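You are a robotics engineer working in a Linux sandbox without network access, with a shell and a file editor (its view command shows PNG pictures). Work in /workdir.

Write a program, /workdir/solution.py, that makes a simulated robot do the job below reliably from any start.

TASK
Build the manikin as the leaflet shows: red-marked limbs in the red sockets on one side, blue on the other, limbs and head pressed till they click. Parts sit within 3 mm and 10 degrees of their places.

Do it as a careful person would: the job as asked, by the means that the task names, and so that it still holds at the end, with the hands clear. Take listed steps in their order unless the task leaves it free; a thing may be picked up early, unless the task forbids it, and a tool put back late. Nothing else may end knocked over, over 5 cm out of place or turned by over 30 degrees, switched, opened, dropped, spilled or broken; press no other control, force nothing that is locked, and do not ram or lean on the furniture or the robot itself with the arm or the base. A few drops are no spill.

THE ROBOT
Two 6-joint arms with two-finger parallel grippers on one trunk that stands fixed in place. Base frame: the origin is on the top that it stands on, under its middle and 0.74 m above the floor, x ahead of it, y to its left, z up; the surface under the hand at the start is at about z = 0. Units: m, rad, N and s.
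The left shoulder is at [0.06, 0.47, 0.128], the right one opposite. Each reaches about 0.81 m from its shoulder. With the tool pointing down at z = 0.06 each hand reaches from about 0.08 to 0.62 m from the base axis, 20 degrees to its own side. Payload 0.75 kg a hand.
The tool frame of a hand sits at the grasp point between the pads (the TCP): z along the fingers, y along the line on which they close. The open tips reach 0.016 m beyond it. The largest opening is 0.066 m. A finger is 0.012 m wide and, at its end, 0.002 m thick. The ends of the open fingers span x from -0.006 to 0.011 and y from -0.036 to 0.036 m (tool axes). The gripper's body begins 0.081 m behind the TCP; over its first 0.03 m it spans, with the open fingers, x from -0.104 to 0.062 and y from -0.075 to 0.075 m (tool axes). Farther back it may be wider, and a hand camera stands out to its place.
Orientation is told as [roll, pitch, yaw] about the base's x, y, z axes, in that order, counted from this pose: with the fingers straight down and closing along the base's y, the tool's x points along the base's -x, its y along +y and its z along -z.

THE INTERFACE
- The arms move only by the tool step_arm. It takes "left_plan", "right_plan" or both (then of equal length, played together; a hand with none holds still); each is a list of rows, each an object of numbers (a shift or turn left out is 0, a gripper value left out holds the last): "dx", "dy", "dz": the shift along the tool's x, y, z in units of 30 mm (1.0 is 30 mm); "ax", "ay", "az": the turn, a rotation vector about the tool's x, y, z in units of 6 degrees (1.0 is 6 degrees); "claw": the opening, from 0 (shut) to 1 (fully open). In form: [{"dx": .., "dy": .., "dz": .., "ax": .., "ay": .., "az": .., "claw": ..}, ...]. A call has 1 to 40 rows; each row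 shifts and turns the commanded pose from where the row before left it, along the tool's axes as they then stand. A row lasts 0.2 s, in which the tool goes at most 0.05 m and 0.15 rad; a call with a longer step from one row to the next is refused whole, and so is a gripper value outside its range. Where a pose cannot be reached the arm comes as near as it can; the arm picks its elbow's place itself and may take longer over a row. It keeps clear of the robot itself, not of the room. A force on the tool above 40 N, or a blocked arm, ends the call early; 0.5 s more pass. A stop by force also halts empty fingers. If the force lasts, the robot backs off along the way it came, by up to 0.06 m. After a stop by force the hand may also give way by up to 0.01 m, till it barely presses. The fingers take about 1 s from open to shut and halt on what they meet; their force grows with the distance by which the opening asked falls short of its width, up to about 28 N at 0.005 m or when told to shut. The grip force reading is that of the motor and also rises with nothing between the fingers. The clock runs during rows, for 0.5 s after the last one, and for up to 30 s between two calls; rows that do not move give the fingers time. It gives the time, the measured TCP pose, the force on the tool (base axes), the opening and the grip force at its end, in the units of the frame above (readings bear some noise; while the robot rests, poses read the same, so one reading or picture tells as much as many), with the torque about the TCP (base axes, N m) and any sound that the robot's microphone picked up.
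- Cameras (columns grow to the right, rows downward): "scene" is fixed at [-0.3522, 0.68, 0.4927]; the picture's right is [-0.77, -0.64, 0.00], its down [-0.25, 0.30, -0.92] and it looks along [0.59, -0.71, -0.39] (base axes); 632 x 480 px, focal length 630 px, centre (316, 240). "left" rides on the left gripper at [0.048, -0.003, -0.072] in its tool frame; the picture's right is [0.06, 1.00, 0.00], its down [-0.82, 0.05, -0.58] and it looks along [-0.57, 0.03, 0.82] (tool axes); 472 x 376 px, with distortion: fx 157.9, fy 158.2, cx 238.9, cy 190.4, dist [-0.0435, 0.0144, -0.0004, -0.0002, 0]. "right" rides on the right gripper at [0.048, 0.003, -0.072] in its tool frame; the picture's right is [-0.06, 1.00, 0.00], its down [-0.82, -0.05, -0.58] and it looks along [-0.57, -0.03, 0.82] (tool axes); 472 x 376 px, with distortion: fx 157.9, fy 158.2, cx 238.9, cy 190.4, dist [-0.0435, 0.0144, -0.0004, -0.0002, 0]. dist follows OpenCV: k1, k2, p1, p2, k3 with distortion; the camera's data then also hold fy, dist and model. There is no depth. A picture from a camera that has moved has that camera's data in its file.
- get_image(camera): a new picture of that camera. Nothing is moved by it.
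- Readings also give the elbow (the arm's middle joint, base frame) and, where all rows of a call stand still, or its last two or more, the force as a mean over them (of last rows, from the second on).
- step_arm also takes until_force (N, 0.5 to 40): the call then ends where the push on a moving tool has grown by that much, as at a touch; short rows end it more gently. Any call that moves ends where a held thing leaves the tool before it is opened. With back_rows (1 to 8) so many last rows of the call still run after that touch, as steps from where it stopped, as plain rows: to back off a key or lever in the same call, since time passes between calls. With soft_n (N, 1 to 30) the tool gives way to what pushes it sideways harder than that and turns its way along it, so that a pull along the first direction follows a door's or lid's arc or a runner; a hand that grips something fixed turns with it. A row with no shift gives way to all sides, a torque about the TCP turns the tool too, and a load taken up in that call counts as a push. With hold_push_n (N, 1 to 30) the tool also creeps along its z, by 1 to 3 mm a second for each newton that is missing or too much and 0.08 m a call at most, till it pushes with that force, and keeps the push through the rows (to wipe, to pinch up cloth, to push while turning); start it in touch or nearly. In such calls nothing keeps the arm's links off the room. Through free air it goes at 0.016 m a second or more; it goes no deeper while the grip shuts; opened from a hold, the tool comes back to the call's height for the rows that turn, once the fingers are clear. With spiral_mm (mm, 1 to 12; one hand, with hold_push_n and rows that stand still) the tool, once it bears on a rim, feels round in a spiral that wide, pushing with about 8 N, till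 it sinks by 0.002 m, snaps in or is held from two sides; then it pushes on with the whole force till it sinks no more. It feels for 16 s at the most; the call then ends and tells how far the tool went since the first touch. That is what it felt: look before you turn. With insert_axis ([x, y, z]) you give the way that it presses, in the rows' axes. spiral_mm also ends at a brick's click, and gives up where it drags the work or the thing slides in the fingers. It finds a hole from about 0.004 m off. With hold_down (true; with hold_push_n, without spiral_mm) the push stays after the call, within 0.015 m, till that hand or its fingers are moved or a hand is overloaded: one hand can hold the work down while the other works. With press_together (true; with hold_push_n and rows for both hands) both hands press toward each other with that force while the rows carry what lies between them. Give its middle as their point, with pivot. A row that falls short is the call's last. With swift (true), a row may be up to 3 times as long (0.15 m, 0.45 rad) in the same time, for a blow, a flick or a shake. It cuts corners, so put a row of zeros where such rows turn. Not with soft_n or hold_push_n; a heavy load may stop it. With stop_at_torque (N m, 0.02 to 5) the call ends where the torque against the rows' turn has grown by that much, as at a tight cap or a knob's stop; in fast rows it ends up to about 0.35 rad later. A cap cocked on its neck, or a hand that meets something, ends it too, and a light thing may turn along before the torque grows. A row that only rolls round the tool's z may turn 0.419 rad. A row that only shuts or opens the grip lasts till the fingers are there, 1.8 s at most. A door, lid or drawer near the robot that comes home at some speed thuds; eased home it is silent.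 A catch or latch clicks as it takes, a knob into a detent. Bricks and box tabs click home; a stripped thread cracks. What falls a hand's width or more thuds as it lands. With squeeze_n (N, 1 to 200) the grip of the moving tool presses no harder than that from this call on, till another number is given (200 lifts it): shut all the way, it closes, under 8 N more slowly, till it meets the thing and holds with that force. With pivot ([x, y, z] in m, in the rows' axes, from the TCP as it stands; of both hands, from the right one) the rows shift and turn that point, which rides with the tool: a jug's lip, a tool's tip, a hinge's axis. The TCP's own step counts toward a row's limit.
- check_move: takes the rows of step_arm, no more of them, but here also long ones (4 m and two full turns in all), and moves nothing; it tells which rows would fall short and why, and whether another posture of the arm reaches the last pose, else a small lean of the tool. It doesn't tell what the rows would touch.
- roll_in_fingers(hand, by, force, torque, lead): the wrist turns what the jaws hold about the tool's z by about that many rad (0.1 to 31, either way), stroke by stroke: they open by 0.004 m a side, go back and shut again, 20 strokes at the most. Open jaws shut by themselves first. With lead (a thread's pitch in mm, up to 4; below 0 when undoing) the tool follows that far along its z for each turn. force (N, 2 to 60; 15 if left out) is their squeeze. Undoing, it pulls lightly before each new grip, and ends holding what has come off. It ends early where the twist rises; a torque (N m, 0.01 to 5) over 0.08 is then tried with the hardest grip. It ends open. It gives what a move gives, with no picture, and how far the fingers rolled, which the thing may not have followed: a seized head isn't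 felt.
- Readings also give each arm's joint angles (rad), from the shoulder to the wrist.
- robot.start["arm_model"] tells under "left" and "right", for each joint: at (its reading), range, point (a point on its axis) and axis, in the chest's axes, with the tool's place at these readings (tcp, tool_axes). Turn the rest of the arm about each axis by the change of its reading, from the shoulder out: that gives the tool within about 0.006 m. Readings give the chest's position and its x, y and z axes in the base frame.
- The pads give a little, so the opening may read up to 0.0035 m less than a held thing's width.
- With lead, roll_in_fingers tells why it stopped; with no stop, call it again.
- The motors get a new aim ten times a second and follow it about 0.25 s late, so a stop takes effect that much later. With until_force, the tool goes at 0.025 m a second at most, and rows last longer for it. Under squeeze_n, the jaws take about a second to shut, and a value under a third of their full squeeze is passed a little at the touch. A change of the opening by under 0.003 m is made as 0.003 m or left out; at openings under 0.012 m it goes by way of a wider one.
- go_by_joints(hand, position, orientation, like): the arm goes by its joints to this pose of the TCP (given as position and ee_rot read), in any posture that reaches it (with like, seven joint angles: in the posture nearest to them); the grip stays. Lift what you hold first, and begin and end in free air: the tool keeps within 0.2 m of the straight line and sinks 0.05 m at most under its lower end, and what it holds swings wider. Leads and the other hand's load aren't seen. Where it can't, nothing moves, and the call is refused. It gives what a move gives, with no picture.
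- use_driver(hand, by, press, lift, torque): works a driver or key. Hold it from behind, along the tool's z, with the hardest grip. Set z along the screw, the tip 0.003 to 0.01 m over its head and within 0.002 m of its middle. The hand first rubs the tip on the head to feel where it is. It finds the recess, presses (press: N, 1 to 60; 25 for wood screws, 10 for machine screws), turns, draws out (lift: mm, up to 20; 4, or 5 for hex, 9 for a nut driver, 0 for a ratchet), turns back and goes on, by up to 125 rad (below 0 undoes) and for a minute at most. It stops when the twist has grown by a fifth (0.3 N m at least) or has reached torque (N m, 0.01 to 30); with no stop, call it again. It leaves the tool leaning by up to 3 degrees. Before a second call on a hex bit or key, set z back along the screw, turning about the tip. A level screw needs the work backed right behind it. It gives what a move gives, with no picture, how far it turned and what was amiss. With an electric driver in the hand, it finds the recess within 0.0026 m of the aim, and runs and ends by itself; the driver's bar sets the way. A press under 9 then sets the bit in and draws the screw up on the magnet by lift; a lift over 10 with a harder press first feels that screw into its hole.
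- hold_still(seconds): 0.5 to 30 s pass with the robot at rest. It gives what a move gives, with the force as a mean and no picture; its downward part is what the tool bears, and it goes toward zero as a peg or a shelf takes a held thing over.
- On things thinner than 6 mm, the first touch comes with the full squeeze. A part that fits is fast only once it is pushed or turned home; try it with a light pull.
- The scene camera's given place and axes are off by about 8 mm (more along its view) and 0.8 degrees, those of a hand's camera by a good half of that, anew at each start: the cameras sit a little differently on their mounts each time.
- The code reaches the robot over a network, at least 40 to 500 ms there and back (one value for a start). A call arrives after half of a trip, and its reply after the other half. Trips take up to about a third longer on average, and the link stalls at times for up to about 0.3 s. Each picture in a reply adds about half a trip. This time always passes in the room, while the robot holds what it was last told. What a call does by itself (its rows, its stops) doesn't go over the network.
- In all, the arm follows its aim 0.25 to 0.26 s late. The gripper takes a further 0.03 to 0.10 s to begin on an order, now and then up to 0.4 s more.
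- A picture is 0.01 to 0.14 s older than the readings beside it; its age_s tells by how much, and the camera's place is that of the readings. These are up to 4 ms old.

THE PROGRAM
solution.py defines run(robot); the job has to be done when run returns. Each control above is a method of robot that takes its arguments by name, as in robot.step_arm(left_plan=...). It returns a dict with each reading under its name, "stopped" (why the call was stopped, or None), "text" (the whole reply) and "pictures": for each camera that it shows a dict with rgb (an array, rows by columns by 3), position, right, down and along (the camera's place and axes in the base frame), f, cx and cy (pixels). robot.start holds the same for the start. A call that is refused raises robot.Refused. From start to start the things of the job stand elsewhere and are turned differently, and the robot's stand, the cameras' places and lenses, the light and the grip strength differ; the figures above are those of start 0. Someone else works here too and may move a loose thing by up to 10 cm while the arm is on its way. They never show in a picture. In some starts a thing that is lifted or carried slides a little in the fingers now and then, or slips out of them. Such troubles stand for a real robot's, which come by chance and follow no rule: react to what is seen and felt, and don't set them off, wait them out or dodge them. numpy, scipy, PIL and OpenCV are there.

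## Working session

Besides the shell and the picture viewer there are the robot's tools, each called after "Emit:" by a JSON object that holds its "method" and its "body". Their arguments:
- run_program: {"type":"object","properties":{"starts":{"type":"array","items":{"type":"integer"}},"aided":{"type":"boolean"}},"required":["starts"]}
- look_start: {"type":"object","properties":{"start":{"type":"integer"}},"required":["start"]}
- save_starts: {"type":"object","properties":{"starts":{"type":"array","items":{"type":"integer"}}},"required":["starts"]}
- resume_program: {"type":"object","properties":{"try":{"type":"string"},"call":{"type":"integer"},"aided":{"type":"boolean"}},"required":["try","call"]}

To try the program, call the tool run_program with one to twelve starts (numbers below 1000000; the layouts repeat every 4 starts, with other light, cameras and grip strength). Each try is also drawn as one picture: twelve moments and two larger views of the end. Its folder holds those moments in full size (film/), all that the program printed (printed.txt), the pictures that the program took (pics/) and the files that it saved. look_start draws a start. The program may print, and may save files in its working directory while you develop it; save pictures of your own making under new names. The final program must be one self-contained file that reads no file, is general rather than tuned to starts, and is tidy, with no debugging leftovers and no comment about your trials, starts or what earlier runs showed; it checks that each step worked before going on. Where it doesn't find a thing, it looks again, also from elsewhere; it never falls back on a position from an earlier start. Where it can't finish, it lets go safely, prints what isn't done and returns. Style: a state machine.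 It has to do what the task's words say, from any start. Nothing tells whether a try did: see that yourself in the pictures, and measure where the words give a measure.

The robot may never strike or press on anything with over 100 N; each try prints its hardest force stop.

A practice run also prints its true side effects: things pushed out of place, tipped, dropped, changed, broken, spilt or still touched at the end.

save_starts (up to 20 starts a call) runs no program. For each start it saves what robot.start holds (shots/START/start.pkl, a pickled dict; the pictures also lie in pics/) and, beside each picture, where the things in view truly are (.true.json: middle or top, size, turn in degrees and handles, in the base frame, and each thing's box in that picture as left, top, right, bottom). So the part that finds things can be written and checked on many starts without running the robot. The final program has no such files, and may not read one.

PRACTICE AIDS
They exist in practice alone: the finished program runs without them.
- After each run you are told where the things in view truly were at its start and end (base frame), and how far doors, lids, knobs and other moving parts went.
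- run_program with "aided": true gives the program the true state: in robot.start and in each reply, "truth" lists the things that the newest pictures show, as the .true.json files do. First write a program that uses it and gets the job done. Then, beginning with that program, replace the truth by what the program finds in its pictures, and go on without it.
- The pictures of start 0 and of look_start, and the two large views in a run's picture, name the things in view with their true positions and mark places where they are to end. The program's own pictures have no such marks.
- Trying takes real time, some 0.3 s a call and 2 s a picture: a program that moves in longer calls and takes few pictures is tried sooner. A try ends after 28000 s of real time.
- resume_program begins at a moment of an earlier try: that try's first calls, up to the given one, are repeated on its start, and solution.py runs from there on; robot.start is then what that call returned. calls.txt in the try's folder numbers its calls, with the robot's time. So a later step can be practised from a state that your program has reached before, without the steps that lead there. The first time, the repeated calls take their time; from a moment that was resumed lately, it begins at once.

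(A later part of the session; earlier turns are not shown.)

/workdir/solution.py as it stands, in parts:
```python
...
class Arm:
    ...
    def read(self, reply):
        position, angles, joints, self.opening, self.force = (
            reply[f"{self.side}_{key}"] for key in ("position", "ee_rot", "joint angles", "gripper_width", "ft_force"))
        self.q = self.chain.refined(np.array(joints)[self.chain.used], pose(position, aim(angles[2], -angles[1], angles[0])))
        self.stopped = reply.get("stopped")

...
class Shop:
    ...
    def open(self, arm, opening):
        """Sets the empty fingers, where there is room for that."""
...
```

```bash
cd /workdir && cat src/70_job.py
```

```text
# ---------------------------------------------------------------- the job, as a state machine

SETBACKS = 10       # how many troubles are borne before giving up
TRIES = 12          # how often a hand comes at one part
PECKS = 24          # how often a part is tried at its place before all is looked at anew
PUSHES, NUDGES = 6, 4
FAIR = -0.008       # the least merit of a grasp that is worth trying
ON_TABLE, ON_ROD = spread_of(2, 0.7, 0.01, 1), spread_of(1.5, 1, 1, 3)
IN_HAND, SWUNG = spread_of(2, 2, 3, 3), spread_of(2, 2, 8, 8)


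def sits(where, seat):
    """Whether a part has dropped into a seat."""
    off = inv(seat) @ where
    return norm(off[:2, 3]) < 0.006 and abs(off[2, 3]) < 0.01 and tilt_of(off) < 20 * DEG


class Job(Shop):
    """Each state does one step, checks it, and gives the next state."""

    def __init__(self, robot):
        super().__init__(robot)
        self.random = np.random.default_rng(0)
        self.calibrated, self.setbacks, self.views = False, 0, []
        self.checked, self.faults = [], []      # the parts that are done with, and what is amiss with them
        self.tried = []                         # hands with the tool's axes, as they were used on the present part
        self.name = self.arm = self.way = self.turn = None
        self.grasp = self.held = None           # how the present part is to be taken, and how it is held
        self.carries = self.pecks = self.pushes = self.heard = 0

    @property
    def part(self):
        return PARTS[self.name]

    def run(self):
        state = self.begin
        while state:
            try:
                state = state()
            except Trouble as trouble:
                state = self.recover(trouble)
        for line in self.faults + [f"the {name} is not in its place" for name in PARTS if name not in self.built]:
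            print("Not done:", line)

    def recover(self, trouble):
        print(f"Trouble: {trouble}")
        self.setbacks += 1
        return self.survey if self.setbacks <= SETBACKS else self.finish if self.setbacks <= SETBACKS + 2 else None

    def begin(self):
        for arm in self.arms:
            self.rise(arm)
        self.things["unknown"] = UNKNOWN
        return self.survey

    def survey(self):
        """Looks at the table from all round, and finds what stands on it."""
        for arm in self.arms:
            self.park(arm)
        self.things["unknown"] = UNKNOWN
        jitter = self.random.uniform(-1, 1, (len(OUTLOOKS), 6)) * (self.setbacks > 0)
        self.views = [view for arm in self.arms if not arm.load for view in self.tour(arm, jitter)]
        if not self.calibrated:
            self.calibrated = calibrate(self.views, [arm.rig for arm in self.arms])
            if not self.calibrated:
                raise Trouble("the pictures have too little in common to calibrate the arms")
        missing = set(self.locate(self.views))
        if missing - set(PARTS):
            raise Trouble(f"not found: {', '.join(missing - set(PARTS))}")
        self.upset |= missing
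        return self.seek

    def seek(self):
        """Finds the parts that may have fallen: roughly in the survey's views, and then with close ones."""
        fallen = [name for name in self.standing() if name in self.upset]
        for name in fallen:
            self.locate_fallen(name, self.views)
        del self.things["unknown"]
        for name in fallen:
            thing, holder = self.things[name], PARTS[name].holder
            top = np.r_[apply(thing.pose, thing.middle)[:2], apply(thing.pose, thing.corners)[:, 2].max() + 0.005]
            for arm in (arm for arm in self.arms if not arm.load):
                self.views += self.spy(arm, top, (35, 55, 75))
                self.park(arm)
            if not self.locate_fallen(name, self.views):
                raise Trouble(f"not found: {name}")
            if name == self.name and sits(thing.pose, self.place_of(name)):
                self.built.append(name)
            elif holder and sits(thing.pose, self.things[holder].pose @ STOWED[name]):
                self.stowed.append(name)
            elif tilt_of(thing.pose) < 5 * DEG and abs(thing.pose[2, 3]) < 0.003:
                thing.pose = flat_pose(*thing.pose[:2, 3], 0, bearing(thing.pose[:3, 0]))
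                self.upset.remove(name)
        return self.carry if self.hands() else self.check if self.built != self.checked else self.choose

    def uses(self, arm, tool):
        """How often the hand has been tried on the part in about this way."""
        return sum(side == arm.side and norm(rotvec(R.T @ tool[:3, :3])) < 15 * DEG for side, R in self.tried)

    def way_to_place(self, room, grasp, tightest=0.0):
        place, rise = self.place_of(self.name), self.part.rise
        options = [(turn, placing(room, place @ turn @ grasp.tool, grasp.width, rise), grasp) for turn in self.part.turns]
        return best_way(options, tightest=tightest)

    def final_grasps(self, arm):
        """The grasps by which a hand can put the part in its place."""
        room = Room(arm.rig, self.scene(self.name))
        ways = [(grasp, self.way_to_place(room, grasp)[1]) for grasp in self.part.grasps(False)]
        return [grasp._replace(cost=way.clearance - way.merit, clearance=way.clearance) for grasp, way in ways if way.merit > FAIR]

    def tiers(self, arm):
        """Lists of a hand's grasps: final ones, spare ones after which the part has to change hands once, or twice, and any."""
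        def every_turn(grasps):
            return [grasp._replace(tool=turn @ grasp.tool, cost=grasp.cost + 0.003 * self.uses(arm, turn @ grasp.tool))
                    for grasp, turn in product(grasps, self.part.turns)]

        yield every_turn(self.final_grasps(arm))
        spares = self.part.grasps(True)
        for later in (self.some(grasps, 20) for grasps in islice(self.tiers(self.other(arm)), 2)):
            yield every_turn(spare for spare in spares if any(beside(spare, later, 0.007)))
        yield every_turn(spares)

    def some(self, items, count):
        return [items[i] for i in self.random.permutation(len(items))[:count]]

    def best_pick(self, where, tier):
        """The best hand with its grasp for the part in some pose, from a list of grasps for each hand, and the way."""
        rooms = [Room(arm.rig, self.scene(self.name)) for arm in self.arms]
        return best_way((((arm, grasp), picking(room, where, grasp, 0.035), grasp)
                         for arm, room, grasps in zip(self.arms, rooms, tier) for grasp in grasps), FAIR, 0.001)

    def choose(self):
        """Finds a hand and a grasp for the next part; if it can be, one by which it is also placed."""
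        if len(self.built) == len(PARTS):
            return self.square
        self.name = list(PARTS)[len(self.built)]
        self.heard, self.pushes = len(self.sounds), 0
        for tier in zip(*map(self.tiers, self.arms)):
            label, self.way = self.best_pick(self.things[self.name].pose, tier)
            if label:
                self.arm, self.grasp = label
                return self.reach
        raise Trouble(f"no grasp for the {self.name}")

    def reach(self):
        """Brings the open fingers round the part, looking at it on the way."""
        arm, name, views = self.arm, self.name, []
        self.tried.append((arm.side, self.grasp.tool[:3, :3]))
        if len(self.tried) > TRIES:
            raise Trouble(f"the {name} has been tried too often")
        anew = self.offer if self.hands() else self.choose
        self.open(arm, self.grasp.opening)
        if not self.bring(arm, self.way.postures[0]):
            return anew
        free = name in self.upset and name not in self.stowed
        spread = IN_HAND if free else spread_of(2, 1, 2 if name in self.stowed else 0.7, 2)
        for stop, wide in ((BACK, spread_of(4, 4, 6, 6) if free else spread_of(5, 1, 0.7, 5)), (pose(), None)):
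            if not arm.move(self.grasping() @ stop, 0.012):
                break
            views.append(self.look(arm))
            unfit = self.refit(views, {name: spread}, wide)
            if unfit or not self.hands() and marks_merit(self.thing(name), views) < -0.1:
                arm.move(self.grasping() @ BACK, 0.012)
                return self.doubt(unfit)
        else:
            if arm.settle(self.grasping(), 0.001, 4) < 0.007:
                return self.take_over if self.hands() else self.take
        arm.move(self.grasping() @ BACK, 0.012)
        return anew

    def grasping(self):
        """The tool's pose at which the fingers are round the part."""
        return self.thing(self.name).pose @ self.grasp.tool

    def doubt(self, unfit):
        """Deals with a part that is not as it seemed from afar."""
        if self.name == "chest" and not unfit and not self.hands():
            self.things["chest"].pose = self.things["chest"].pose @ flat_pose(0, 0, 0, np.pi)
            return self.choose
        if len(self.tried) > 1:
            self.loosen()
        raise Trouble(f"the {self.name} does not stand as it seemed to")

    def loosen(self):
        """From now on the present part may be anywhere."""
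        self.upset.add(self.name)
        self.stowed = [name for name in self.stowed if name != self.name]

    def close(self, squeeze):
        """Shuts the fingers; tells whether they have met the part."""
        arm, thing = self.arm, self.thing(self.name)
        self.loosen()
        arm.grip(0, squeeze_n=squeeze)
        met = abs(arm.opening + 0.002 - self.grasp.width) < 0.005
        if met:
            self.other(arm).load, arm.load = None, thing.at(inv(arm.tool) @ thing.pose)
            self.held, self.carries = self.grasp, 0
        return met

    def let_go(self, arm, opening):
        arm.load = None
        arm.grip(opening)
        arm.move(arm.tool @ BACK)

    def take(self):
        """Grips and lifts the part; a limb is drawn from its holder with a light grip, so that its peg doesn't jam."""
        arm, thing, tool = self.arm, self.things[self.name], self.arm.tool
        holder = self.part.holder if self.name in self.stowed else None
        if self.close(4 if holder else 200):
            arm.move(shifted(arm.tool, UP * 0.022), 0.003)
            arm.grip(0, squeeze_n=200)
            arm.move(shifted(arm.tool, UP * 0.013), 0.005)
            view, lift = self.look(arm), arm.tool @ inv(tool)
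            if self.rising(thing, lift, view) > -0.05 and not (holder and self.rising(self.laden(holder), lift, view) > 0.05):
                self.refit([view], {self.name: IN_HAND}, SWUNG)
                if holder:
                    self.refit([view], {holder: ON_TABLE}, spread_of(6, 0.7, 0.01, 5))
                return self.carry
            arm.move(tool, 0.003)
        self.let_go(arm, self.grasp.opening)
        raise Trouble(f"the {self.name} has not come away in the fingers")

    def rising(self, thing, lift, view):
        """How much better a thing fits the view if it has risen with the hand than if it has stayed."""
        scene = self.scene(thing.name, *self.borne(thing.name))
        stayed, risen = (search((thing.at(T @ thing.pose), IN_HAND, thing.middle), [view], scene, SWUNG).score for T in (pose(), lift))
        return max(risen, FITS) - max(stayed, FITS)

    def carry(self):
        """Takes the part to its place, unless it is held badly for that."""
        arm = self.arm = self.hands()[self.name]
        self.carries, self.pecks = self.carries + 1, 0
        if self.held.final and self.carries < 3:
            room = Room(arm.rig, self.scene(self.name))
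            self.turn, self.way = self.way_to_place(room, Grasp(inv(arm.load.pose), self.held.width), -0.002)
            if self.way.postures is not None and self.bring(arm, self.way.postures[0]):
                return self.align
        return self.regrasp

    def regrasp(self):
        """Stands the held part on a spot where it can be taken by a final grasp; a limb can't stand."""
        arm = self.hands()[self.name]
        self.park(self.other(arm))
        if not self.part.holder and len(self.tried) < TRIES:
            finals = [next(self.tiers(each)) for each in self.arms]
            spots = islice(self.spots(arm, np.zeros(2000)), 30)
            if self.lay_down(arm, (spot for spot in spots if self.best_pick(spot[0], finals)[1].merit > 0.002)):
                return self.choose
        return self.offer

    def meetings(self, giver, grasps):
        """Random places in free air at which the other hand can take the held part by one of the grasps."""
        room, taker = self.room(giver), self.other(giver)
        for _ in range(6000 * bool(grasps)):
            turn = Rotation.random(random_state=self.random).as_matrix()
            tool = pose(self.random.uniform((0.05, -0.2, 0.1), (0.3, 0.2, 0.35)), turn)
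            where = tool @ giver.load.pose
            if giver.rig.postures(tool) and taker.rig.postures(where @ self.some(grasps, 1)[0].tool):
                held = clear_way([(room, tool), (room, tool @ BACK)], Grasp(tool, 0, clearance=WIDE), 0.035)
                if held.postures is not None:
                    space = Room(taker.rig, self.scene(self.name) + arm_things(giver.rig, held.postures[0], giver.opening))
                    grasp, way = best_way(((grasp, picking(space, where, grasp, 0), grasp) for grasp in grasps), FAIR, 0.001)
                    if grasp:
                        yield held.postures[0], grasp, way

    def offer(self):
        """Holds the part out to the other hand, so that this can take it by a better grasp."""
        giver = self.hands()[self.name]
        taker, held = self.other(giver), Grasp(inv(giver.load.pose), self.held.width)
        self.park(taker)
        for grasps in self.tiers(taker) if len(self.tried) < TRIES and self.name != "neck" else []:
            meetings = islice(self.meetings(giver, self.some(list(beside(held, grasps, 0.004)), 60)), 12)
            for q, grasp, way in sorted(meetings, key=lambda meeting: -meeting[2].merit)[:3]:
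                if self.bring(giver, q):
                    giver.settle(giver.rig.tool(q), 0.003, 2)
                    self.arm, self.grasp, self.way = taker, grasp, way
                    return self.reach
        self.rid(giver)
        raise Trouble(f"the {self.name} had to be laid down")

    def spots(self, arm, leans):
        """Random poses on free spots of the table in which the held part, leaning so far, can be left; each with its way."""
        room, thing = self.room(arm), arm.load
        for lean in leans:
            x, y, yaw, roll = self.random.uniform((0.05, -0.3, -np.pi, -np.pi), (0.35, 0.3, np.pi, np.pi))
            where = flat_pose(x, y, 0, yaw) @ pose(rotation=rot((lean, 0, 0)) @ rot(UP * roll))
            where = shifted(where, UP * (0.002 - apply(where, thing.corners)[:, 2].min()))
            if room.tree.query(apply(where, thing.middle))[0] > thing.radius + 0.015:
                way = clear_way(placing(room, where @ inv(thing.pose), self.held.opening, 0.02), Grasp(where, 0), 0.005)
                if way.postures is not None:
                    yield where, way

    def lay_down(self, arm, spots):
        """Leaves the held part on one of the spots; tells whether it could be brought to any."""
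        for where, way in islice(spots, 6):
            if self.bring(arm, way.postures[0]):
                arm.settle(where @ inv(arm.load.pose), 0.002, 2)
                self.things[self.name].pose = where
                self.let_go(arm, self.held.opening)
                return True
        return False

    def rid(self, arm):
        """Lays the held part down anywhere: a limb as flat, and another part as upright as it can be."""
        leans = (np.pi / 2 if self.part.holder else 0) + np.linspace(0, 1, 3000) ** 2 * self.random.uniform(-np.pi, np.pi, 3000)
        if not self.lay_down(arm, self.spots(arm, leans)):
            self.set_down(arm)

    def set_down(self, arm):
        """Lowers the held part where it is, as far as there is room, and lets go."""
        room, q, lower = self.room(arm), arm.q, arm.q
        least = min(room.clearance(q) - 0.002, 0)
        while lower is not None and room.clearance(lower) > least:
            q, lower = lower, arm.rig.solve(shifted(arm.rig.tool(lower), -UP * 0.003), lower)
        arm.move(arm.rig.tool(q), 0.005)
        self.let_go(arm, self.held.opening)

    def take_over(self):
        """Grips the part that the other hand holds out; that one lets go and draws back."""
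        arm, giver, width = self.arm, self.other(self.arm), self.held.width
        if not self.close(200):
            self.let_go(arm, self.grasp.opening)
            raise Trouble(f"the {arm.side} hand has missed the {self.name}")
        self.let_go(giver, width + SLACK)
        if self.refit([self.look(each) for each in self.arms], {self.name: IN_HAND}, SWUNG):
            raise Trouble(f"the {self.name} does not show in the hand")
        return self.carry

    def over(self, height):
        """The tool's pose that holds the part so far above its place."""
        return shifted(self.place_of(self.name) @ self.turn @ inv(self.arm.load.pose), UP * height)

    def offset(self):
        """How far the held part is from its place."""
        return (self.arm.tool @ self.arm.load.pose - self.place_of(self.name))[:3, 3]

    def mouth(self):
        """Where the part first meets its host: a socket's mouth, or the tip of the rod."""
        return self.place_of(self.name)[:3, 3] + UP * (0 if self.part.holder else self.part.rise)

    def with_hosts(self, spread):
        """The spreads of the part and of what is to bear it."""
        return {self.name: spread, self.part.host: ON_ROD, "stand": ON_TABLE}

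    def fit_joint(self, views, scale, wide=None):
        """Measures the held part and its host; tells whether both show."""
        spreads = self.with_hosts(IN_HAND)
        unfit = self.refit(views, {name: scale * spread for name, spread in spreads.items()}, wide, self.mouth())
        return self.name not in unfit and len(unfit) < len(spreads) - 1

    def align(self):
        """Holds the part over its place, while the other hand's camera looks from two sides."""
        arm, part = self.arm, self.part
        arm.move(self.over(part.rise + 0.008))
        view = self.look(arm)
        target, elevations = (self.mouth() + UP * 0.002, (25, 40, 55)) if part.holder else (self.mouth() - UP * 0.004, (8, 20, 32))
        later = [thing for q in self.way.postures[1:] for thing in arm_things(arm.rig, q, self.held.width + SLACK)]
        if not self.fit_joint([view] + self.spy(self.other(arm), target, elevations, [view.pose[:3, 3]], later), 1, SWUNG):
            raise Trouble(f"the {self.name} or its place does not show")
        return self.insert if self.can_lower() else self.regrasp

    def can_lower(self):
        """Whether the part, as it now lies in the fingers, can still be lowered to its place."""
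        stops = placing(Room(self.arm.rig, self.scene(self.name)), self.over(0), self.held.width, self.part.rise)
        return clear_way(stops, Grasp(self.over(0), self.held.width), tightest=-0.003).postures is not None

    def insert(self):
        """One try at lowering the part onto the rod or into the socket; later tries aim farther from the middle."""
        arm, part = self.arm, self.part
        self.pecks += 1
        if self.pecks > PECKS:
            raise Trouble(f"the {self.name} does not go in")
        arm.settle(self.over(part.rise + 0.006), 0.0015, 2)
        for _ in range(2):
            arm.settle(self.over(part.rise + 0.003), 0.0008, 4)
            if not self.fit_joint([self.look(each) for each in self.arms], 0.3):
                break
            if norm(self.offset()[:2]) < 0.0008:
                break
        if not self.can_lower():
            return self.align
        aside = rot(UP * 2.4 * self.pecks) @ (0.0006 * np.sqrt(self.pecks - 1), 0, 0)
        arm.settle(shifted(self.over(part.rise + 0.002), aside), 0.0007, 6)
        self.heard, height = len(self.sounds), part.rise + 0.002
        while height > 0 and self.offset()[2] - height < part.give and arm.force[2] < 22:
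            height = max(0.0, height - (0.004 if height > part.rise - 0.014 else 0.02))
            arm.move(shifted(self.over(height), aside * (height > part.rise - 0.008)), 0.004, touching=True)
        return self.press if self.depth() > 0.002 else self.withdraw

    def depth(self):
        return self.part.rise - self.offset()[2]

    def has_clicked(self):
        return any("snap" in sound or "click" in sound for sound in self.sounds[self.heard:])

    def withdraw(self):
        """Lifts the part clear after a miss, which may have swung a limb in the fingers."""
        arm = self.arm
        arm.move(shifted(arm.tool, UP * (max(self.depth(), 0) + 0.007)), 0.005, touching=True)
        if self.part.holder and not self.fit_joint([self.look(each) for each in self.arms], 0.5, spread_of(1, 1, 6, 1)):
            return self.align
        return self.carry if not self.can_lower() else self.insert if self.pecks % 3 else self.align

    def press(self):
        """Presses the held part down, the harder the less it gives, but gently till it is surely in."""
        arm, part, force, width = self.arm, self.part, 4, self.arm.opening
        seated, point = shifted(arm.tool, -UP * self.offset()[2]), self.place_of(self.name)[:3, 3]
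        while not self.has_clicked() and self.offset()[2] > (-0.003 if part.clicks else 0.001) and arm.opening > width - 0.001:
            height = self.offset()[2]
            q = arm.rig.solve(shifted(seated, UP * max(0.0, height - 0.008)), arm.q)
            if force > (part.firm if self.depth() > part.entry else 4) or q is None or not arm.lean(q, point, force):
                break
            force += 3 * (self.offset()[2] > height - 0.002)
        arm.lean(arm.q, point, 0)
        if part.clicks and not self.has_clicked():       # it may have slid or swung in the fingers instead
            if not self.fit_joint([self.look(each) for each in self.arms], 0.7, spread_of(1, 4, 6, 1)):
                return self.withdraw
        is_in = self.depth() > part.entry and norm(self.offset()[:2]) < 0.003 + 0.1 * self.depth()
        return self.release if is_in or self.has_clicked() else self.withdraw

    def release(self):
        self.things[self.name].pose = self.place_of(self.name) @ self.turn
        self.built.append(self.name)
        self.let_go(self.arm, self.held.width + SLACK)
        return self.check

    def seat(self):
        """The part's place, turned as the part is."""
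        return flat_pose(*self.place_of(self.name)[:3, 3], bearing(self.things[self.name].pose[:3, 0]))

    def standing_out(self):
        """How far the spot to push on is from where it belongs."""
        return apply(self.things[self.name].pose, self.part.spot) - apply(self.seat(), self.part.spot)

    def check(self):
        """Makes sure that the part sits in its place and, if it should, has clicked."""
        part, thing = self.part, self.things[self.name]
        spreads = self.with_hosts(spread_of(0.6, 3, 6 if part.clicks else 1, 3))
        views = [self.look(arm) for arm in self.arms]
        if self.name in self.refit(views, spreads) and not self.has_clicked():
            self.park(self.arm)
            views += self.spy(self.other(self.arm), apply(thing.pose, part.spot) + UP * 0.005, (8, 20, 32))
            if self.name in self.refit(views, spreads) and part.clicks:
                self.built.remove(self.name)
                raise Trouble(f"the {self.name} has not stayed in its place")
        if not (self.has_clicked() if part.clicks else self.standing_out()[2] < 0.0025):
            if self.pushes < PUSHES:
                return self.push
            self.faults.append(f"the {self.name} is not pressed home")
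        thing.pose = self.place_of(self.name) if part.holder else self.seat()
        self.checked.append(self.name)
        self.tried = []
        return self.choose

    def come(self, ways, opening):
        """Brings an empty hand to the start of the best untried way, each a tool's pose with stops; gives that hand and pose."""
        rooms = {arm: Room(arm.rig, self.scene()).having(opening) for arm in self.arms}
        label, way = best_way((((arm, tool), [(rooms[arm], stop) for stop in stops], Grasp(tool, 0))
                               for arm, (tool, stops) in product(self.arms, ways) if not self.uses(arm, tool)), 0.0)
        if label is None:
            return None, None
        arm, tool = label
        self.tried.append((arm.side, tool[:3, :3]))
        self.open(arm, opening)
        return label if self.bring(arm, way.postures[0]) else (None, None)

    def push(self):
        """Presses the part home with the tips of the shut fingers; one that leans is drawn upright by them."""
        self.pushes += 1
        above = [shifted(self.seat(), self.standing_out() + UP * height) for height in (0.03, 0.012)]
        arm, tool = self.come([(tool, [where @ tool for where in above]) for tool in self.part.pushes()], 0)
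        if not arm:
            return self.check
        self.arm = arm
        self.refit([self.look(arm)], self.with_hosts(spread_of(1, 2, 1, 1)))
        home, spot, out = self.seat() @ tool, apply(self.seat(), self.part.spot), self.standing_out()
        arm.settle(shifted(home, out + UP * 0.006), 0.0012, 3)
        arm.move(shifted(home, out * FLAT), 0.003, touching=True)
        drift = np.zeros(3)
        for force in range(4, 40 if self.part.clicks else 15, 4):
            target = shifted(home, out * FLAT * max(1 - force / 6, -0.35))
            rocking = rot(UP * 0.6 * force) @ (0.0005 * (self.pushes - 1), 0, 0)
            q = arm.rig.solve(shifted(target, drift + rocking), arm.q)
            if q is None or self.has_clicked() or (arm.tool - home)[2, 3] < -0.008 or arm.force[2] > 30 or not arm.lean(q, spot, force):
                break
            drift += 0.6 * (target - arm.tool)[:3, 3] * FLAT
        arm.lean(arm.q, spot, 0)
        arm.move(shifted(arm.tool, UP * 0.03))
        return self.check

    def askew(self, arm):
        """Measures how far the chest, with the arms on it, is turned against the stand."""
        self.refit([self.look(arm)], {"chest": ON_ROD, "stand": ON_TABLE}, spread_of(0.7, 0.7, 0.7, 4))
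        return bearing((inv(self.place_of("chest")) @ self.things["chest"].pose)[:3, 0])

    def square(self):
        """Turns the chest, which has play on the rod, square to the stand: the fingers close in on the raised forearm."""
        home, beyond = self.place_of("chest") @ PARTS["red arm"].place, 0.0
        arm, tool = self.come([(tool, [home @ tool @ BACK, home @ tool]) for tool in FOREARM], FULL_OPENING)
        if arm:
            for nudge in range(NUDGES):
                askew = self.askew(arm)
                if abs(askew) < 1.2 * DEG:
                    break
                beyond = np.clip(beyond - askew * bool(nudge), -4 * DEG, 4 * DEG)
                arm.settle(self.place_of("chest") @ flat_pose(0, 0, 0, beyond) @ PARTS["red arm"].place @ tool, 0.001, 3)
                arm.grip(FOREARM_WIDTH + 0.002)
                arm.grip(FULL_OPENING)
            arm.move(home @ tool @ BACK)
        return self.finish

    def finish(self):
        """Lays down what a hand may still hold, and takes the hands clear."""
        for arm in self.hands().values():
            self.rid(arm)
        for arm in self.arms:
            self.park(arm)


def run(robot):
    Job(robot).run()
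```

```bash
cd /workdir && export OMP_NUM_THREADS=1 && python - <<'E'
import ast,re,collections
s=open('solution.py').read()
t=ast.parse(s)
defs=[]
for n in ast.walk(t):
    if isinstance(n,(ast.FunctionDef,ast.ClassDef)): defs.append(n.name)
    if isinstance(n,(ast.Import,ast.ImportFrom)): defs+= [(a.asname or a.name) for a in n.names]
for n in t.body:
    if isinstance(n,ast.Assign):
        for x in ast.walk(n.targets[0]):
            if isinstance(x,ast.Name): defs.append(x.id)
c=collections.Counter(re.findall(r'[A-Za-z_]\w*',s))
print([d for d in set(defs) if c[d]<2 and not d.startswith('__')])
print(re.findall(r'.*(?:\bopen\(|truth|pickle|np\.load|print\(|imwrite).*',s))
print(max(map(len,s.splitlines())))
import solution
E
head -40 solution.py; cp solution.py solution_v1.py
```

```text
[]
['    """An arm with its camera: what the readings say, and how the truth differs from that."""', '    def open(self, arm, opening):', '        self.open(arm, FULL_OPENING)', '        self.open(arm, FULL_OPENING)', '            print("Not done:", line)', '        print(f"Trouble: {trouble}")', '        self.open(arm, self.grasp.opening)', '        self.open(arm, opening)']
136
"""Builds the manikin in the leaflet's order: legs, pelvis, waist, chest, neck, head, arms.

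The hand cameras survey the table, which also calibrates both arms. All things are measured by laying the outlines of
their shapes on the edges in the pictures. The job is a state machine (see Job), which takes each part through

    choose -> reach -> take -> carry -> align -> insert -> press -> release -> check

with detours by regrasp, offer and take_over (a better grip), withdraw (a miss) and push (not yet home).
Any trouble leads back to survey and seek, which find all things anew; square and finish end the job.
"""
from collections import namedtuple
from copy import copy
from functools import lru_cache
from itertools import islice, product

import cv2
import numpy as np
from scipy import sparse
from scipy.spatial import ConvexHull, cKDTree
from scipy.spatial.transform import Rotation

SIDES = ("left", "right")
DEG = np.pi / 180
UP, FLAT = np.array([0.0, 0.0, 1.0]), np.array([1.0, 1.0, 0.0])
TOOL_DOWN = np.diag([-1.0, 1.0, -1.0])


class Trouble(Exception):
    """A step that did not work."""


# ---------------------------------------------------------------- geometry

def rot(vector):
    return cv2.Rodrigues(np.asarray(vector, float))[0]


def rotvec(matrix):
    return Rotation.from_matrix(matrix).as_rotvec()
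```

Emit:
{"method": "run_program", "body": {"starts": [52,53,54,55,56,57,58,59]}}

```text
start 52: the program ran to its end; ended at 1328 s after 759 calls; force stops 0; side effects: none; picture: runs/033_start52/film.png
truly, at the start (base frame, m): manikin stand middle [0.22, 0.08, 0.149], turned -89.0 degrees; manikin pelvis middle [0.131, -0.045, 0.016], turned -117.0 degrees; manikin waist ball middle [0.079, 0.071, 0.009], turned -81.0 degrees; manikin chest middle [0.04, 0.226, 0.029], turned -58.0 degrees; manikin neck middle [0.156, -0.145, 0.008], turned -112.0 degrees; straight manikin leg middle [0.27, 0.218, 0.084], turned -85.0 degrees; bent manikin leg middle [0.244, -0.094, 0.084], turned -91.0 degrees; raised manikin arm middle [0.261, 0.333, 0.15], turned -85.0 degrees; hanging manikin arm middle [0.235, -0.216, 0.07], turned -91.0 degrees; manikin head middle [0.047, -0.185, 0.02], turned -123.0 degrees; leaflet middle [0.485, 0.155, 0.133], turned -88.0 degrees; limb holder middle [0.242, -0.151, 0.053], turned -91.0 degrees; limb holder middle [0.268, 0.263, 0.053], turned -85.0 degrees
truly, at the end (base frame, m): manikin stand middle [0.22, 0.08, 0.149], turned -89.0 degrees; manikin pelvis middle [0.22, 0.08, 0.177], turned -89.0 degrees; manikin waist ball middle [0.22, 0.08, 0.202], turned -50.0 degrees; manikin chest middle [0.22, 0.08, 0.24], turned -90.0 degrees; manikin neck middle [0.22, 0.08, 0.277], turned -156.0 degrees; straight manikin leg middle [0.214, 0.099, 0.084], turned -89.0 degrees; bent manikin leg middle [0.21, 0.054, 0.084], turned -90.0 degrees; raised manikin arm middle [0.221, 0.142, 0.3], turned -92.0 degrees; hanging manikin arm middle [0.215, 0.02, 0.22], turned -89.0 degrees; manikin head middle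 [0.22, 0.081, 0.304], turned 87.0 degrees; limb holder middle [0.269, 0.264, 0.053], turned -84.0 degrees; ink pad middle [0.065, -0.72, 0.147], turned -90.0 degrees; leaflet middle [0.485, 0.155, 0.133], turned -88.0 degrees

start 53: the program ran to its end; ended at 1275 s after 772 calls; force stops 0; side effects: none; picture: runs/033_start53/film.png
truly, at the start (base frame, m): manikin stand middle [0.299, 0.053, 0.149], turned -72.0 degrees; manikin pelvis middle [0.15, 0.027, 0.016], turned -83.0 degrees; manikin waist ball middle [0.071, 0.064, 0.009], turned -104.0 degrees; manikin chest middle [0.039, 0.165, 0.029], turned -53.0 degrees; manikin neck middle [0.131, -0.047, 0.008], turned -103.0 degrees; straight manikin leg middle [0.332, 0.247, 0.084], turned -69.0 degrees; bent manikin leg middle [0.338, -0.088, 0.084], turned -121.0 degrees; raised manikin arm middle [0.293, 0.356, 0.15], turned -69.0 degrees; hanging manikin arm middle [0.267, -0.188, 0.07], turned -121.0 degrees; manikin head middle [0.048, -0.128, 0.02], turned -117.0 degrees; limb holder middle [0.306, -0.135, 0.053], turned -121.0 degrees; leaflet middle [0.532, 0.031, 0.133], turned -88.0 degrees; limb holder middle [0.318, 0.29, 0.053], turned -69.0 degrees
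truly, at the end (base frame, m): manikin stand middle [0.299, 0.053, 0.149], turned -72.0 degrees; manikin pelvis middle [0.299, 0.053, 0.177], turned -75.0 degrees; manikin waist ball middle [0.299, 0.053, 0.202], turned 3.0 degrees; manikin chest middle [0.299, 0.053, 0.24], turned -75.0 degrees; manikin neck middle [0.299, 0.053, 0.277], turned 29.0 degrees; straight manikin leg middle [0.287, 0.069, 0.084], turned -72.0 degrees; bent manikin leg middle [0.297, 0.025, 0.084], turned -73.0 degrees; raised manikin arm middle [0.282, 0.113, 0.3], turned -73.0 degrees; hanging manikin arm middle [0.308, -0.006, 0.22], turned -75.0 degrees; manikin head middle [0.299, 0.053, 0.304], turned 91.0 degrees; limb holder middle [0.318, 0.291, 0.053], turned -69.0 degrees; ink pad middle [0.065, -0.72, 0.147], turned -90.0 degrees

start 54: the program ran to its end; ended at 1274 s after 719 calls; force stops 0; side effects: none; picture: runs/033_start54/film.png
truly, at the start (base frame, m): manikin stand middle [0.24, -0.018, 0.149], turned -97.0 degrees; manikin pelvis middle [0.111, -0.026, 0.016], turned -107.0 degrees; manikin waist ball middle [0.105, 0.062, 0.009], turned -103.0 degrees; manikin chest middle [0.016, 0.186, 0.029], turned -102.0 degrees; manikin neck middle [0.025, -0.164, 0.008], turned -94.0 degrees; straight manikin leg middle [0.206, 0.203, 0.084], turned -107.0 degrees; bent manikin leg middle [0.232, -0.179, 0.084], turned -103.0 degrees; raised manikin arm middle [0.242, 0.313, 0.15], turned -107.0 degrees; hanging manikin arm middle [0.197, -0.297, 0.07], turned -103.0 degrees; manikin head middle [0.032, -0.23, 0.02], turned -91.0 degrees; limb holder middle [0.218, -0.235, 0.053], turned -103.0 degrees; limb holder middle [0.222,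 0.245, 0.053], turned -107.0 degrees
truly, at the end (base frame, m): manikin stand middle [0.241, -0.017, 0.149], turned -96.0 degrees; manikin pelvis middle [0.241, -0.017, 0.177], turned -96.0 degrees; manikin waist ball middle [0.241, -0.017, 0.202], turned -48.0 degrees; manikin chest middle [0.241, -0.017, 0.24], turned -96.0 degrees; manikin neck middle [0.242, -0.017, 0.277], turned 89.0 degrees; straight manikin leg middle [0.237, 0.002, 0.084], turned -97.0 degrees; bent manikin leg middle [0.228, -0.042, 0.084], turned -97.0 degrees; raised manikin arm middle [0.248, 0.044, 0.3], turned -96.0 degrees; hanging manikin arm middle [0.229, -0.076, 0.22], turned -96.0 degrees; manikin head middle [0.24, -0.017, 0.305], turned 8.0 degrees; limb holder middle [0.222, 0.245, 0.053], turned -107.0 degrees; limb holder middle [0.218, -0.235, 0.053], turned -103.0 degrees

start 55: the program ran to its end; ended at 1338 s after 956 calls; force stops 0; side effects: none; picture: runs/033_start55/film.png
truly, at the start (base frame, m): manikin stand middle [0.282, 0.024, 0.149], turned -93.0 degrees; manikin pelvis middle [0.166, -0.008, 0.016], turned -77.0 degrees; manikin waist ball middle [0.108, 0.078, 0.009], turned -115.0 degrees; manikin chest middle [0.154, 0.269, 0.029], turned -79.0 degrees; manikin neck middle [0.164, -0.104, 0.008], turned -115.0 degrees; straight manikin leg middle [0.316, 0.171, 0.084], turned -56.0 degrees; bent manikin leg middle [0.287, -0.147, 0.084], turned -114.0 degrees; raised manikin arm middle [0.254, 0.268, 0.15], turned -56.0 degrees; hanging manikin arm middle [0.231, -0.256, 0.07], turned -114.0 degrees; manikin head middle [0.152, -0.272, 0.02], turned -74.0 degrees; limb holder middle [0.262, -0.198, 0.053],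 turned -114.0 degrees; leaflet middle [0.509, 0.065, 0.133], turned -87.0 degrees; limb holder middle [0.293, 0.209, 0.053], turned -56.0 degrees
truly, at the end (base frame, m): manikin stand middle [0.282, 0.024, 0.149], turned -93.0 degrees; manikin pelvis middle [0.282, 0.024, 0.177], turned -88.0 degrees; manikin waist ball middle [0.282, 0.025, 0.202], turned -56.0 degrees; manikin chest middle [0.282, 0.024, 0.24], turned -91.0 degrees; manikin neck middle [0.282, 0.025, 0.277], turned -148.0 degrees; straight manikin leg middle [0.277, 0.044, 0.084], turned -93.0 degrees; bent manikin leg middle [0.27, -0.001, 0.084], turned -93.0 degrees; raised manikin arm middle [0.284, 0.086, 0.3], turned -92.0 degrees; hanging manikin arm middle [0.275, -0.035, 0.22], turned -90.0 degrees; manikin head middle [0.282, 0.024, 0.304], turned 51.0 degrees; ink pad middle [0.065, -0.72, 0.147], turned -90.0 degrees; limb holder middle [0.293, 0.209, 0.053], turned -56.0 degrees; limb holder middle [0.262, -0.199, 0.053], turned -113.0 degrees

start 56: the program ran to its end; ended at 1189 s after 740 calls; force stops 0; side effects: none; picture: runs/033_start56/film.png
truly, at the start (base frame, m): manikin stand middle [0.22, 0.08, 0.149], turned -89.0 degrees; manikin pelvis middle [0.131, -0.045, 0.016], turned -117.0 degrees; manikin waist ball middle [0.079, 0.071, 0.009], turned -81.0 degrees; manikin chest middle [0.04, 0.226, 0.029], turned -58.0 degrees; manikin neck middle [0.156, -0.145, 0.008], turned -112.0 degrees; straight manikin leg middle [0.27, 0.218, 0.084], turned -85.0 degrees; bent manikin leg middle [0.244, -0.094, 0.084], turned -91.0 degrees; raised manikin arm middle [0.261, 0.333, 0.15], turned -85.0 degrees; hanging manikin arm middle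 [0.235, -0.216, 0.07], turned -91.0 degrees; manikin head middle [0.047, -0.185, 0.02], turned -123.0 degrees; leaflet middle [0.485, 0.155, 0.133], turned -88.0 degrees; limb holder middle [0.242, -0.151, 0.053], turned -91.0 degrees; limb holder middle [0.268, 0.263, 0.053], turned -85.0 degrees
truly, at the end (base frame, m): manikin stand middle [0.221, 0.08, 0.149], turned -90.0 degrees; manikin pelvis middle [0.221, 0.079, 0.177], turned -92.0 degrees; manikin waist ball middle [0.221, 0.079, 0.202], turned -66.0 degrees; manikin chest middle [0.221, 0.08, 0.24], turned -92.0 degrees; manikin neck middle [0.221, 0.079, 0.277], turned -58.0 degrees; straight manikin leg middle [0.215, 0.099, 0.084], turned -90.0 degrees; bent manikin leg middle [0.21, 0.054, 0.084], turned -91.0 degrees; raised manikin arm middle [0.222, 0.142, 0.299], turned -89.0 degrees; hanging manikin arm middle [0.213, 0.02, 0.22], turned -92.0 degrees; manikin head middle [0.221, 0.08, 0.304], turned 87.0 degrees; limb holder middle [0.268, 0.263, 0.053], turned -84.0 degrees; ink pad middle [0.065, -0.72, 0.147], turned -90.0 degrees; leaflet middle [0.485, 0.155, 0.133], turned -88.0 degrees

start 57: the program ran to its end; ended at 1234 s after 746 calls; force stops 0; side effects: none; picture: runs/033_start57/film.png
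truly, at the start (base frame, m): manikin stand middle [0.299, 0.053, 0.149], turned -72.0 degrees; manikin pelvis middle [0.15, 0.027, 0.016], turned -83.0 degrees; manikin waist ball middle [0.071, 0.064, 0.009], turned -104.0 degrees; manikin chest middle [0.039, 0.165, 0.029], turned -53.0 degrees; manikin neck middle [0.131, -0.047, 0.008], turned -103.0 degrees; straight manikin leg middle [0.332, 0.247, 0.084], turned -69.0 degrees; bent manikin leg middle [0.338, -0.088, 0.084], turned -121.0 degrees; raised manikin arm middle [0.293, 0.356, 0.15], turned -69.0 degrees; hanging manikin arm middle [0.267, -0.188, 0.07], turned -121.0 degrees; manikin head middle [0.048, -0.128, 0.02], turned -117.0 degrees; leaflet middle [0.532, 0.031, 0.133], turned -88.0 degrees; limb holder middle [0.306, -0.135, 0.053], turned -121.0 degrees; limb holder middle [0.318, 0.29, 0.053], turned -69.0 degrees
truly, at the end (base frame, m): manikin stand middle [0.299, 0.052, 0.149], turned -72.0 degrees; manikin pelvis middle [0.298, 0.052, 0.177], turned -72.0 degrees; manikin waist ball middle [0.299, 0.052, 0.202], turned 3.0 degrees; manikin chest middle [0.299, 0.052, 0.24], turned -72.0 degrees; manikin neck middle [0.299, 0.052, 0.277], turned -20.0 degrees; straight manikin leg middle [0.287, 0.068, 0.084], turned -72.0 degrees; bent manikin leg middle [0.297, 0.025, 0.084], turned -73.0 degrees; raised manikin arm middle [0.28, 0.111, 0.3], turned -72.0 degrees; hanging manikin arm middle [0.311, -0.006, 0.22], turned -72.0 degrees; manikin head middle [0.299, 0.052, 0.304], turned 105.0 degrees; limb holder middle [0.318, 0.292, 0.053], turned -69.0 degrees

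start 58: the program ran to its end; ended at 1115 s after 673 calls; force stops 0; side effects: none; picture: runs/033_start58/film.png
truly, at the start (base frame, m): manikin stand middle [0.24, -0.018, 0.149], turned -97.0 degrees; manikin pelvis middle [0.111, -0.026, 0.016], turned -107.0 degrees; manikin waist ball middle [0.105, 0.062, 0.009], turned -103.0 degrees; manikin chest middle [0.016, 0.186, 0.029], turned -102.0 degrees; manikin neck middle [0.025, -0.164, 0.008], turned -94.0 degrees; straight manikin leg middle [0.206, 0.203, 0.084], turned -107.0 degrees; bent manikin leg middle [0.232, -0.179, 0.084], turned -103.0 degrees; raised manikin arm middle [0.242, 0.313, 0.15], turned -107.0 degrees; hanging manikin arm middle [0.197, -0.297, 0.07], turned -103.0 degrees; manikin head middle [0.032, -0.23, 0.02], turned -91.0 degrees; limb holder middle [0.218, -0.235, 0.053], turned -103.0 degrees; limb holder middle [0.222, 0.245, 0.053], turned -107.0 degrees; leaflet middle [0.443, 0.067, 0.133], turned -92.0 degrees
truly, at the end (base frame, m): manikin stand middle [0.24, -0.018, 0.149], turned -97.0 degrees; manikin pelvis middle [0.24, -0.018, 0.177], turned -97.0 degrees; manikin waist ball middle [0.24, -0.018, 0.202], turned -52.0 degrees; manikin chest middle [0.24, -0.018, 0.24], turned -98.0 degrees; manikin neck middle [0.24, -0.018, 0.277], turned 79.0 degrees; straight manikin leg middle [0.236, 0.002, 0.084], turned -96.0 degrees; bent manikin leg middle [0.227, -0.042, 0.084], turned -96.0 degrees; raised manikin arm middle [0.249, 0.043, 0.3], turned -98.0 degrees; hanging manikin arm middle [0.227, -0.076, 0.22], turned -97.0 degrees; manikin head middle [0.24, -0.017, 0.305], turned 86.0 degrees; limb holder middle [0.222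, 0.245, 0.053], turned -107.0 degrees; limb holder middle [0.218, -0.236, 0.053], turned -104.0 degrees

start 59: the program ran to its end; ended at 1249 s after 768 calls; force stops 0; side effects: none; picture: runs/033_start59/film.png
truly, at the start (base frame, m): manikin stand middle [0.282, 0.024, 0.149], turned -93.0 degrees; manikin pelvis middle [0.166, -0.008, 0.016], turned -77.0 degrees; manikin waist ball middle [0.108, 0.078, 0.009], turned -115.0 degrees; manikin chest middle [0.154, 0.269, 0.029], turned -79.0 degrees; manikin neck middle [0.164, -0.104, 0.008], turned -115.0 degrees; straight manikin leg middle [0.316, 0.171, 0.084], turned -56.0 degrees; bent manikin leg middle [0.287, -0.147, 0.084], turned -114.0 degrees; raised manikin arm middle [0.254, 0.268, 0.15], turned -56.0 degrees; hanging manikin arm middle [0.231, -0.256, 0.07], turned -114.0 degrees; manikin head middle [0.152, -0.272, 0.02], turned -74.0 degrees; leaflet middle [0.509, 0.065, 0.133], turned -87.0 degrees; limb holder middle [0.293, 0.209, 0.053], turned -56.0 degrees; limb holder middle [0.262, -0.198, 0.053], turned -114.0 degrees
truly, at the end (base frame, m): manikin stand middle [0.282, 0.024, 0.149], turned -93.0 degrees; manikin pelvis middle [0.282, 0.024, 0.177], turned -96.0 degrees; manikin waist ball middle [0.282, 0.023, 0.202], turned -46.0 degrees; manikin chest middle [0.282, 0.024, 0.24], turned -95.0 degrees; manikin neck middle [0.282, 0.023, 0.277], turned -137.0 degrees; straight manikin leg middle [0.276, 0.043, 0.084], turned -94.0 degrees; bent manikin leg middle [0.27, -0.001, 0.084], turned -94.0 degrees; raised manikin arm middle [0.287, 0.086, 0.3], turned -95.0 degrees; hanging manikin arm middle [0.271, -0.035, 0.22], turned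 -95.0 degrees; manikin head middle [0.282, 0.024, 0.304], turned 42.0 degrees; ink pad middle [0.065, -0.72, 0.147], turned -90.0 degrees; limb holder middle [0.293, 0.209, 0.053], turned -57.0 degrees; limb holder middle [0.262, -0.2, 0.053], turned -114.0 degrees
```

```bash
cd /workdir && cmp solution.py solution_v1.py && for s in 52 53 54 55 56 57 58 59; do d=runs/033_start$s; echo "== $s: $(ls $d | tr '\n' ' ')"; cat $d/printed.txt; echo "clicks: $(grep -ciE 'click|snap' $d/calls.txt)"; done; head -5 runs/033_start52/calls.txt; cat pf.py
```

```text
== 52: calls.txt film film.png pics printed.txt solution.py 
clicks: 0
== 53: calls.txt film film.png pics printed.txt solution.py 
clicks: 0
== 54: calls.txt film film.png pics printed.txt solution.py 
clicks: 0
== 55: calls.txt film film.png pics printed.txt solution.py 
clicks: 0
== 56: calls.txt film film.png pics printed.txt solution.py 
clicks: 0
== 57: calls.txt film film.png pics printed.txt solution.py 
clicks: 0
== 58: calls.txt film film.png pics printed.txt solution.py 
clicks: 0
== 59: calls.txt film film.png pics printed.txt solution.py 
clicks: 0
1 2.2 s step_arm
2 3.5 s step_arm
3 10.6 s step_arm
4 15.5 s step_arm
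5 18.8 s step_arm
import glob,re,sys
for f in sorted(glob.glob('runs/02[6-9]_*/out.txt')+glob.glob('runs/03*/out.txt')):
    st=None;res=[];T=open(f).read().splitlines()
    for i,l in enumerate(T):
        m=re.match(r'#\d+ (\w+) (.*?) ?t\d',l)
        if m:
            st=m.groups()
            if st[0]=='push': res.append('[push %s]'%st[1])
        if 'heard' in l and ('snap' in l or 'click' in l):
            n=T[i+1].split(); F=re.search(r'F \[([^\]]*)',l)[1].split(',')[-1]
            res.append('%s:%s%s/%s'%(st[1].replace('red ','r').replace('blue ','b'),'' if st[0]=='press' else st[0][0],n[2] if n[0]=='lean' else 'mv',F.strip()))
    print(f[5:-8],*res)
```

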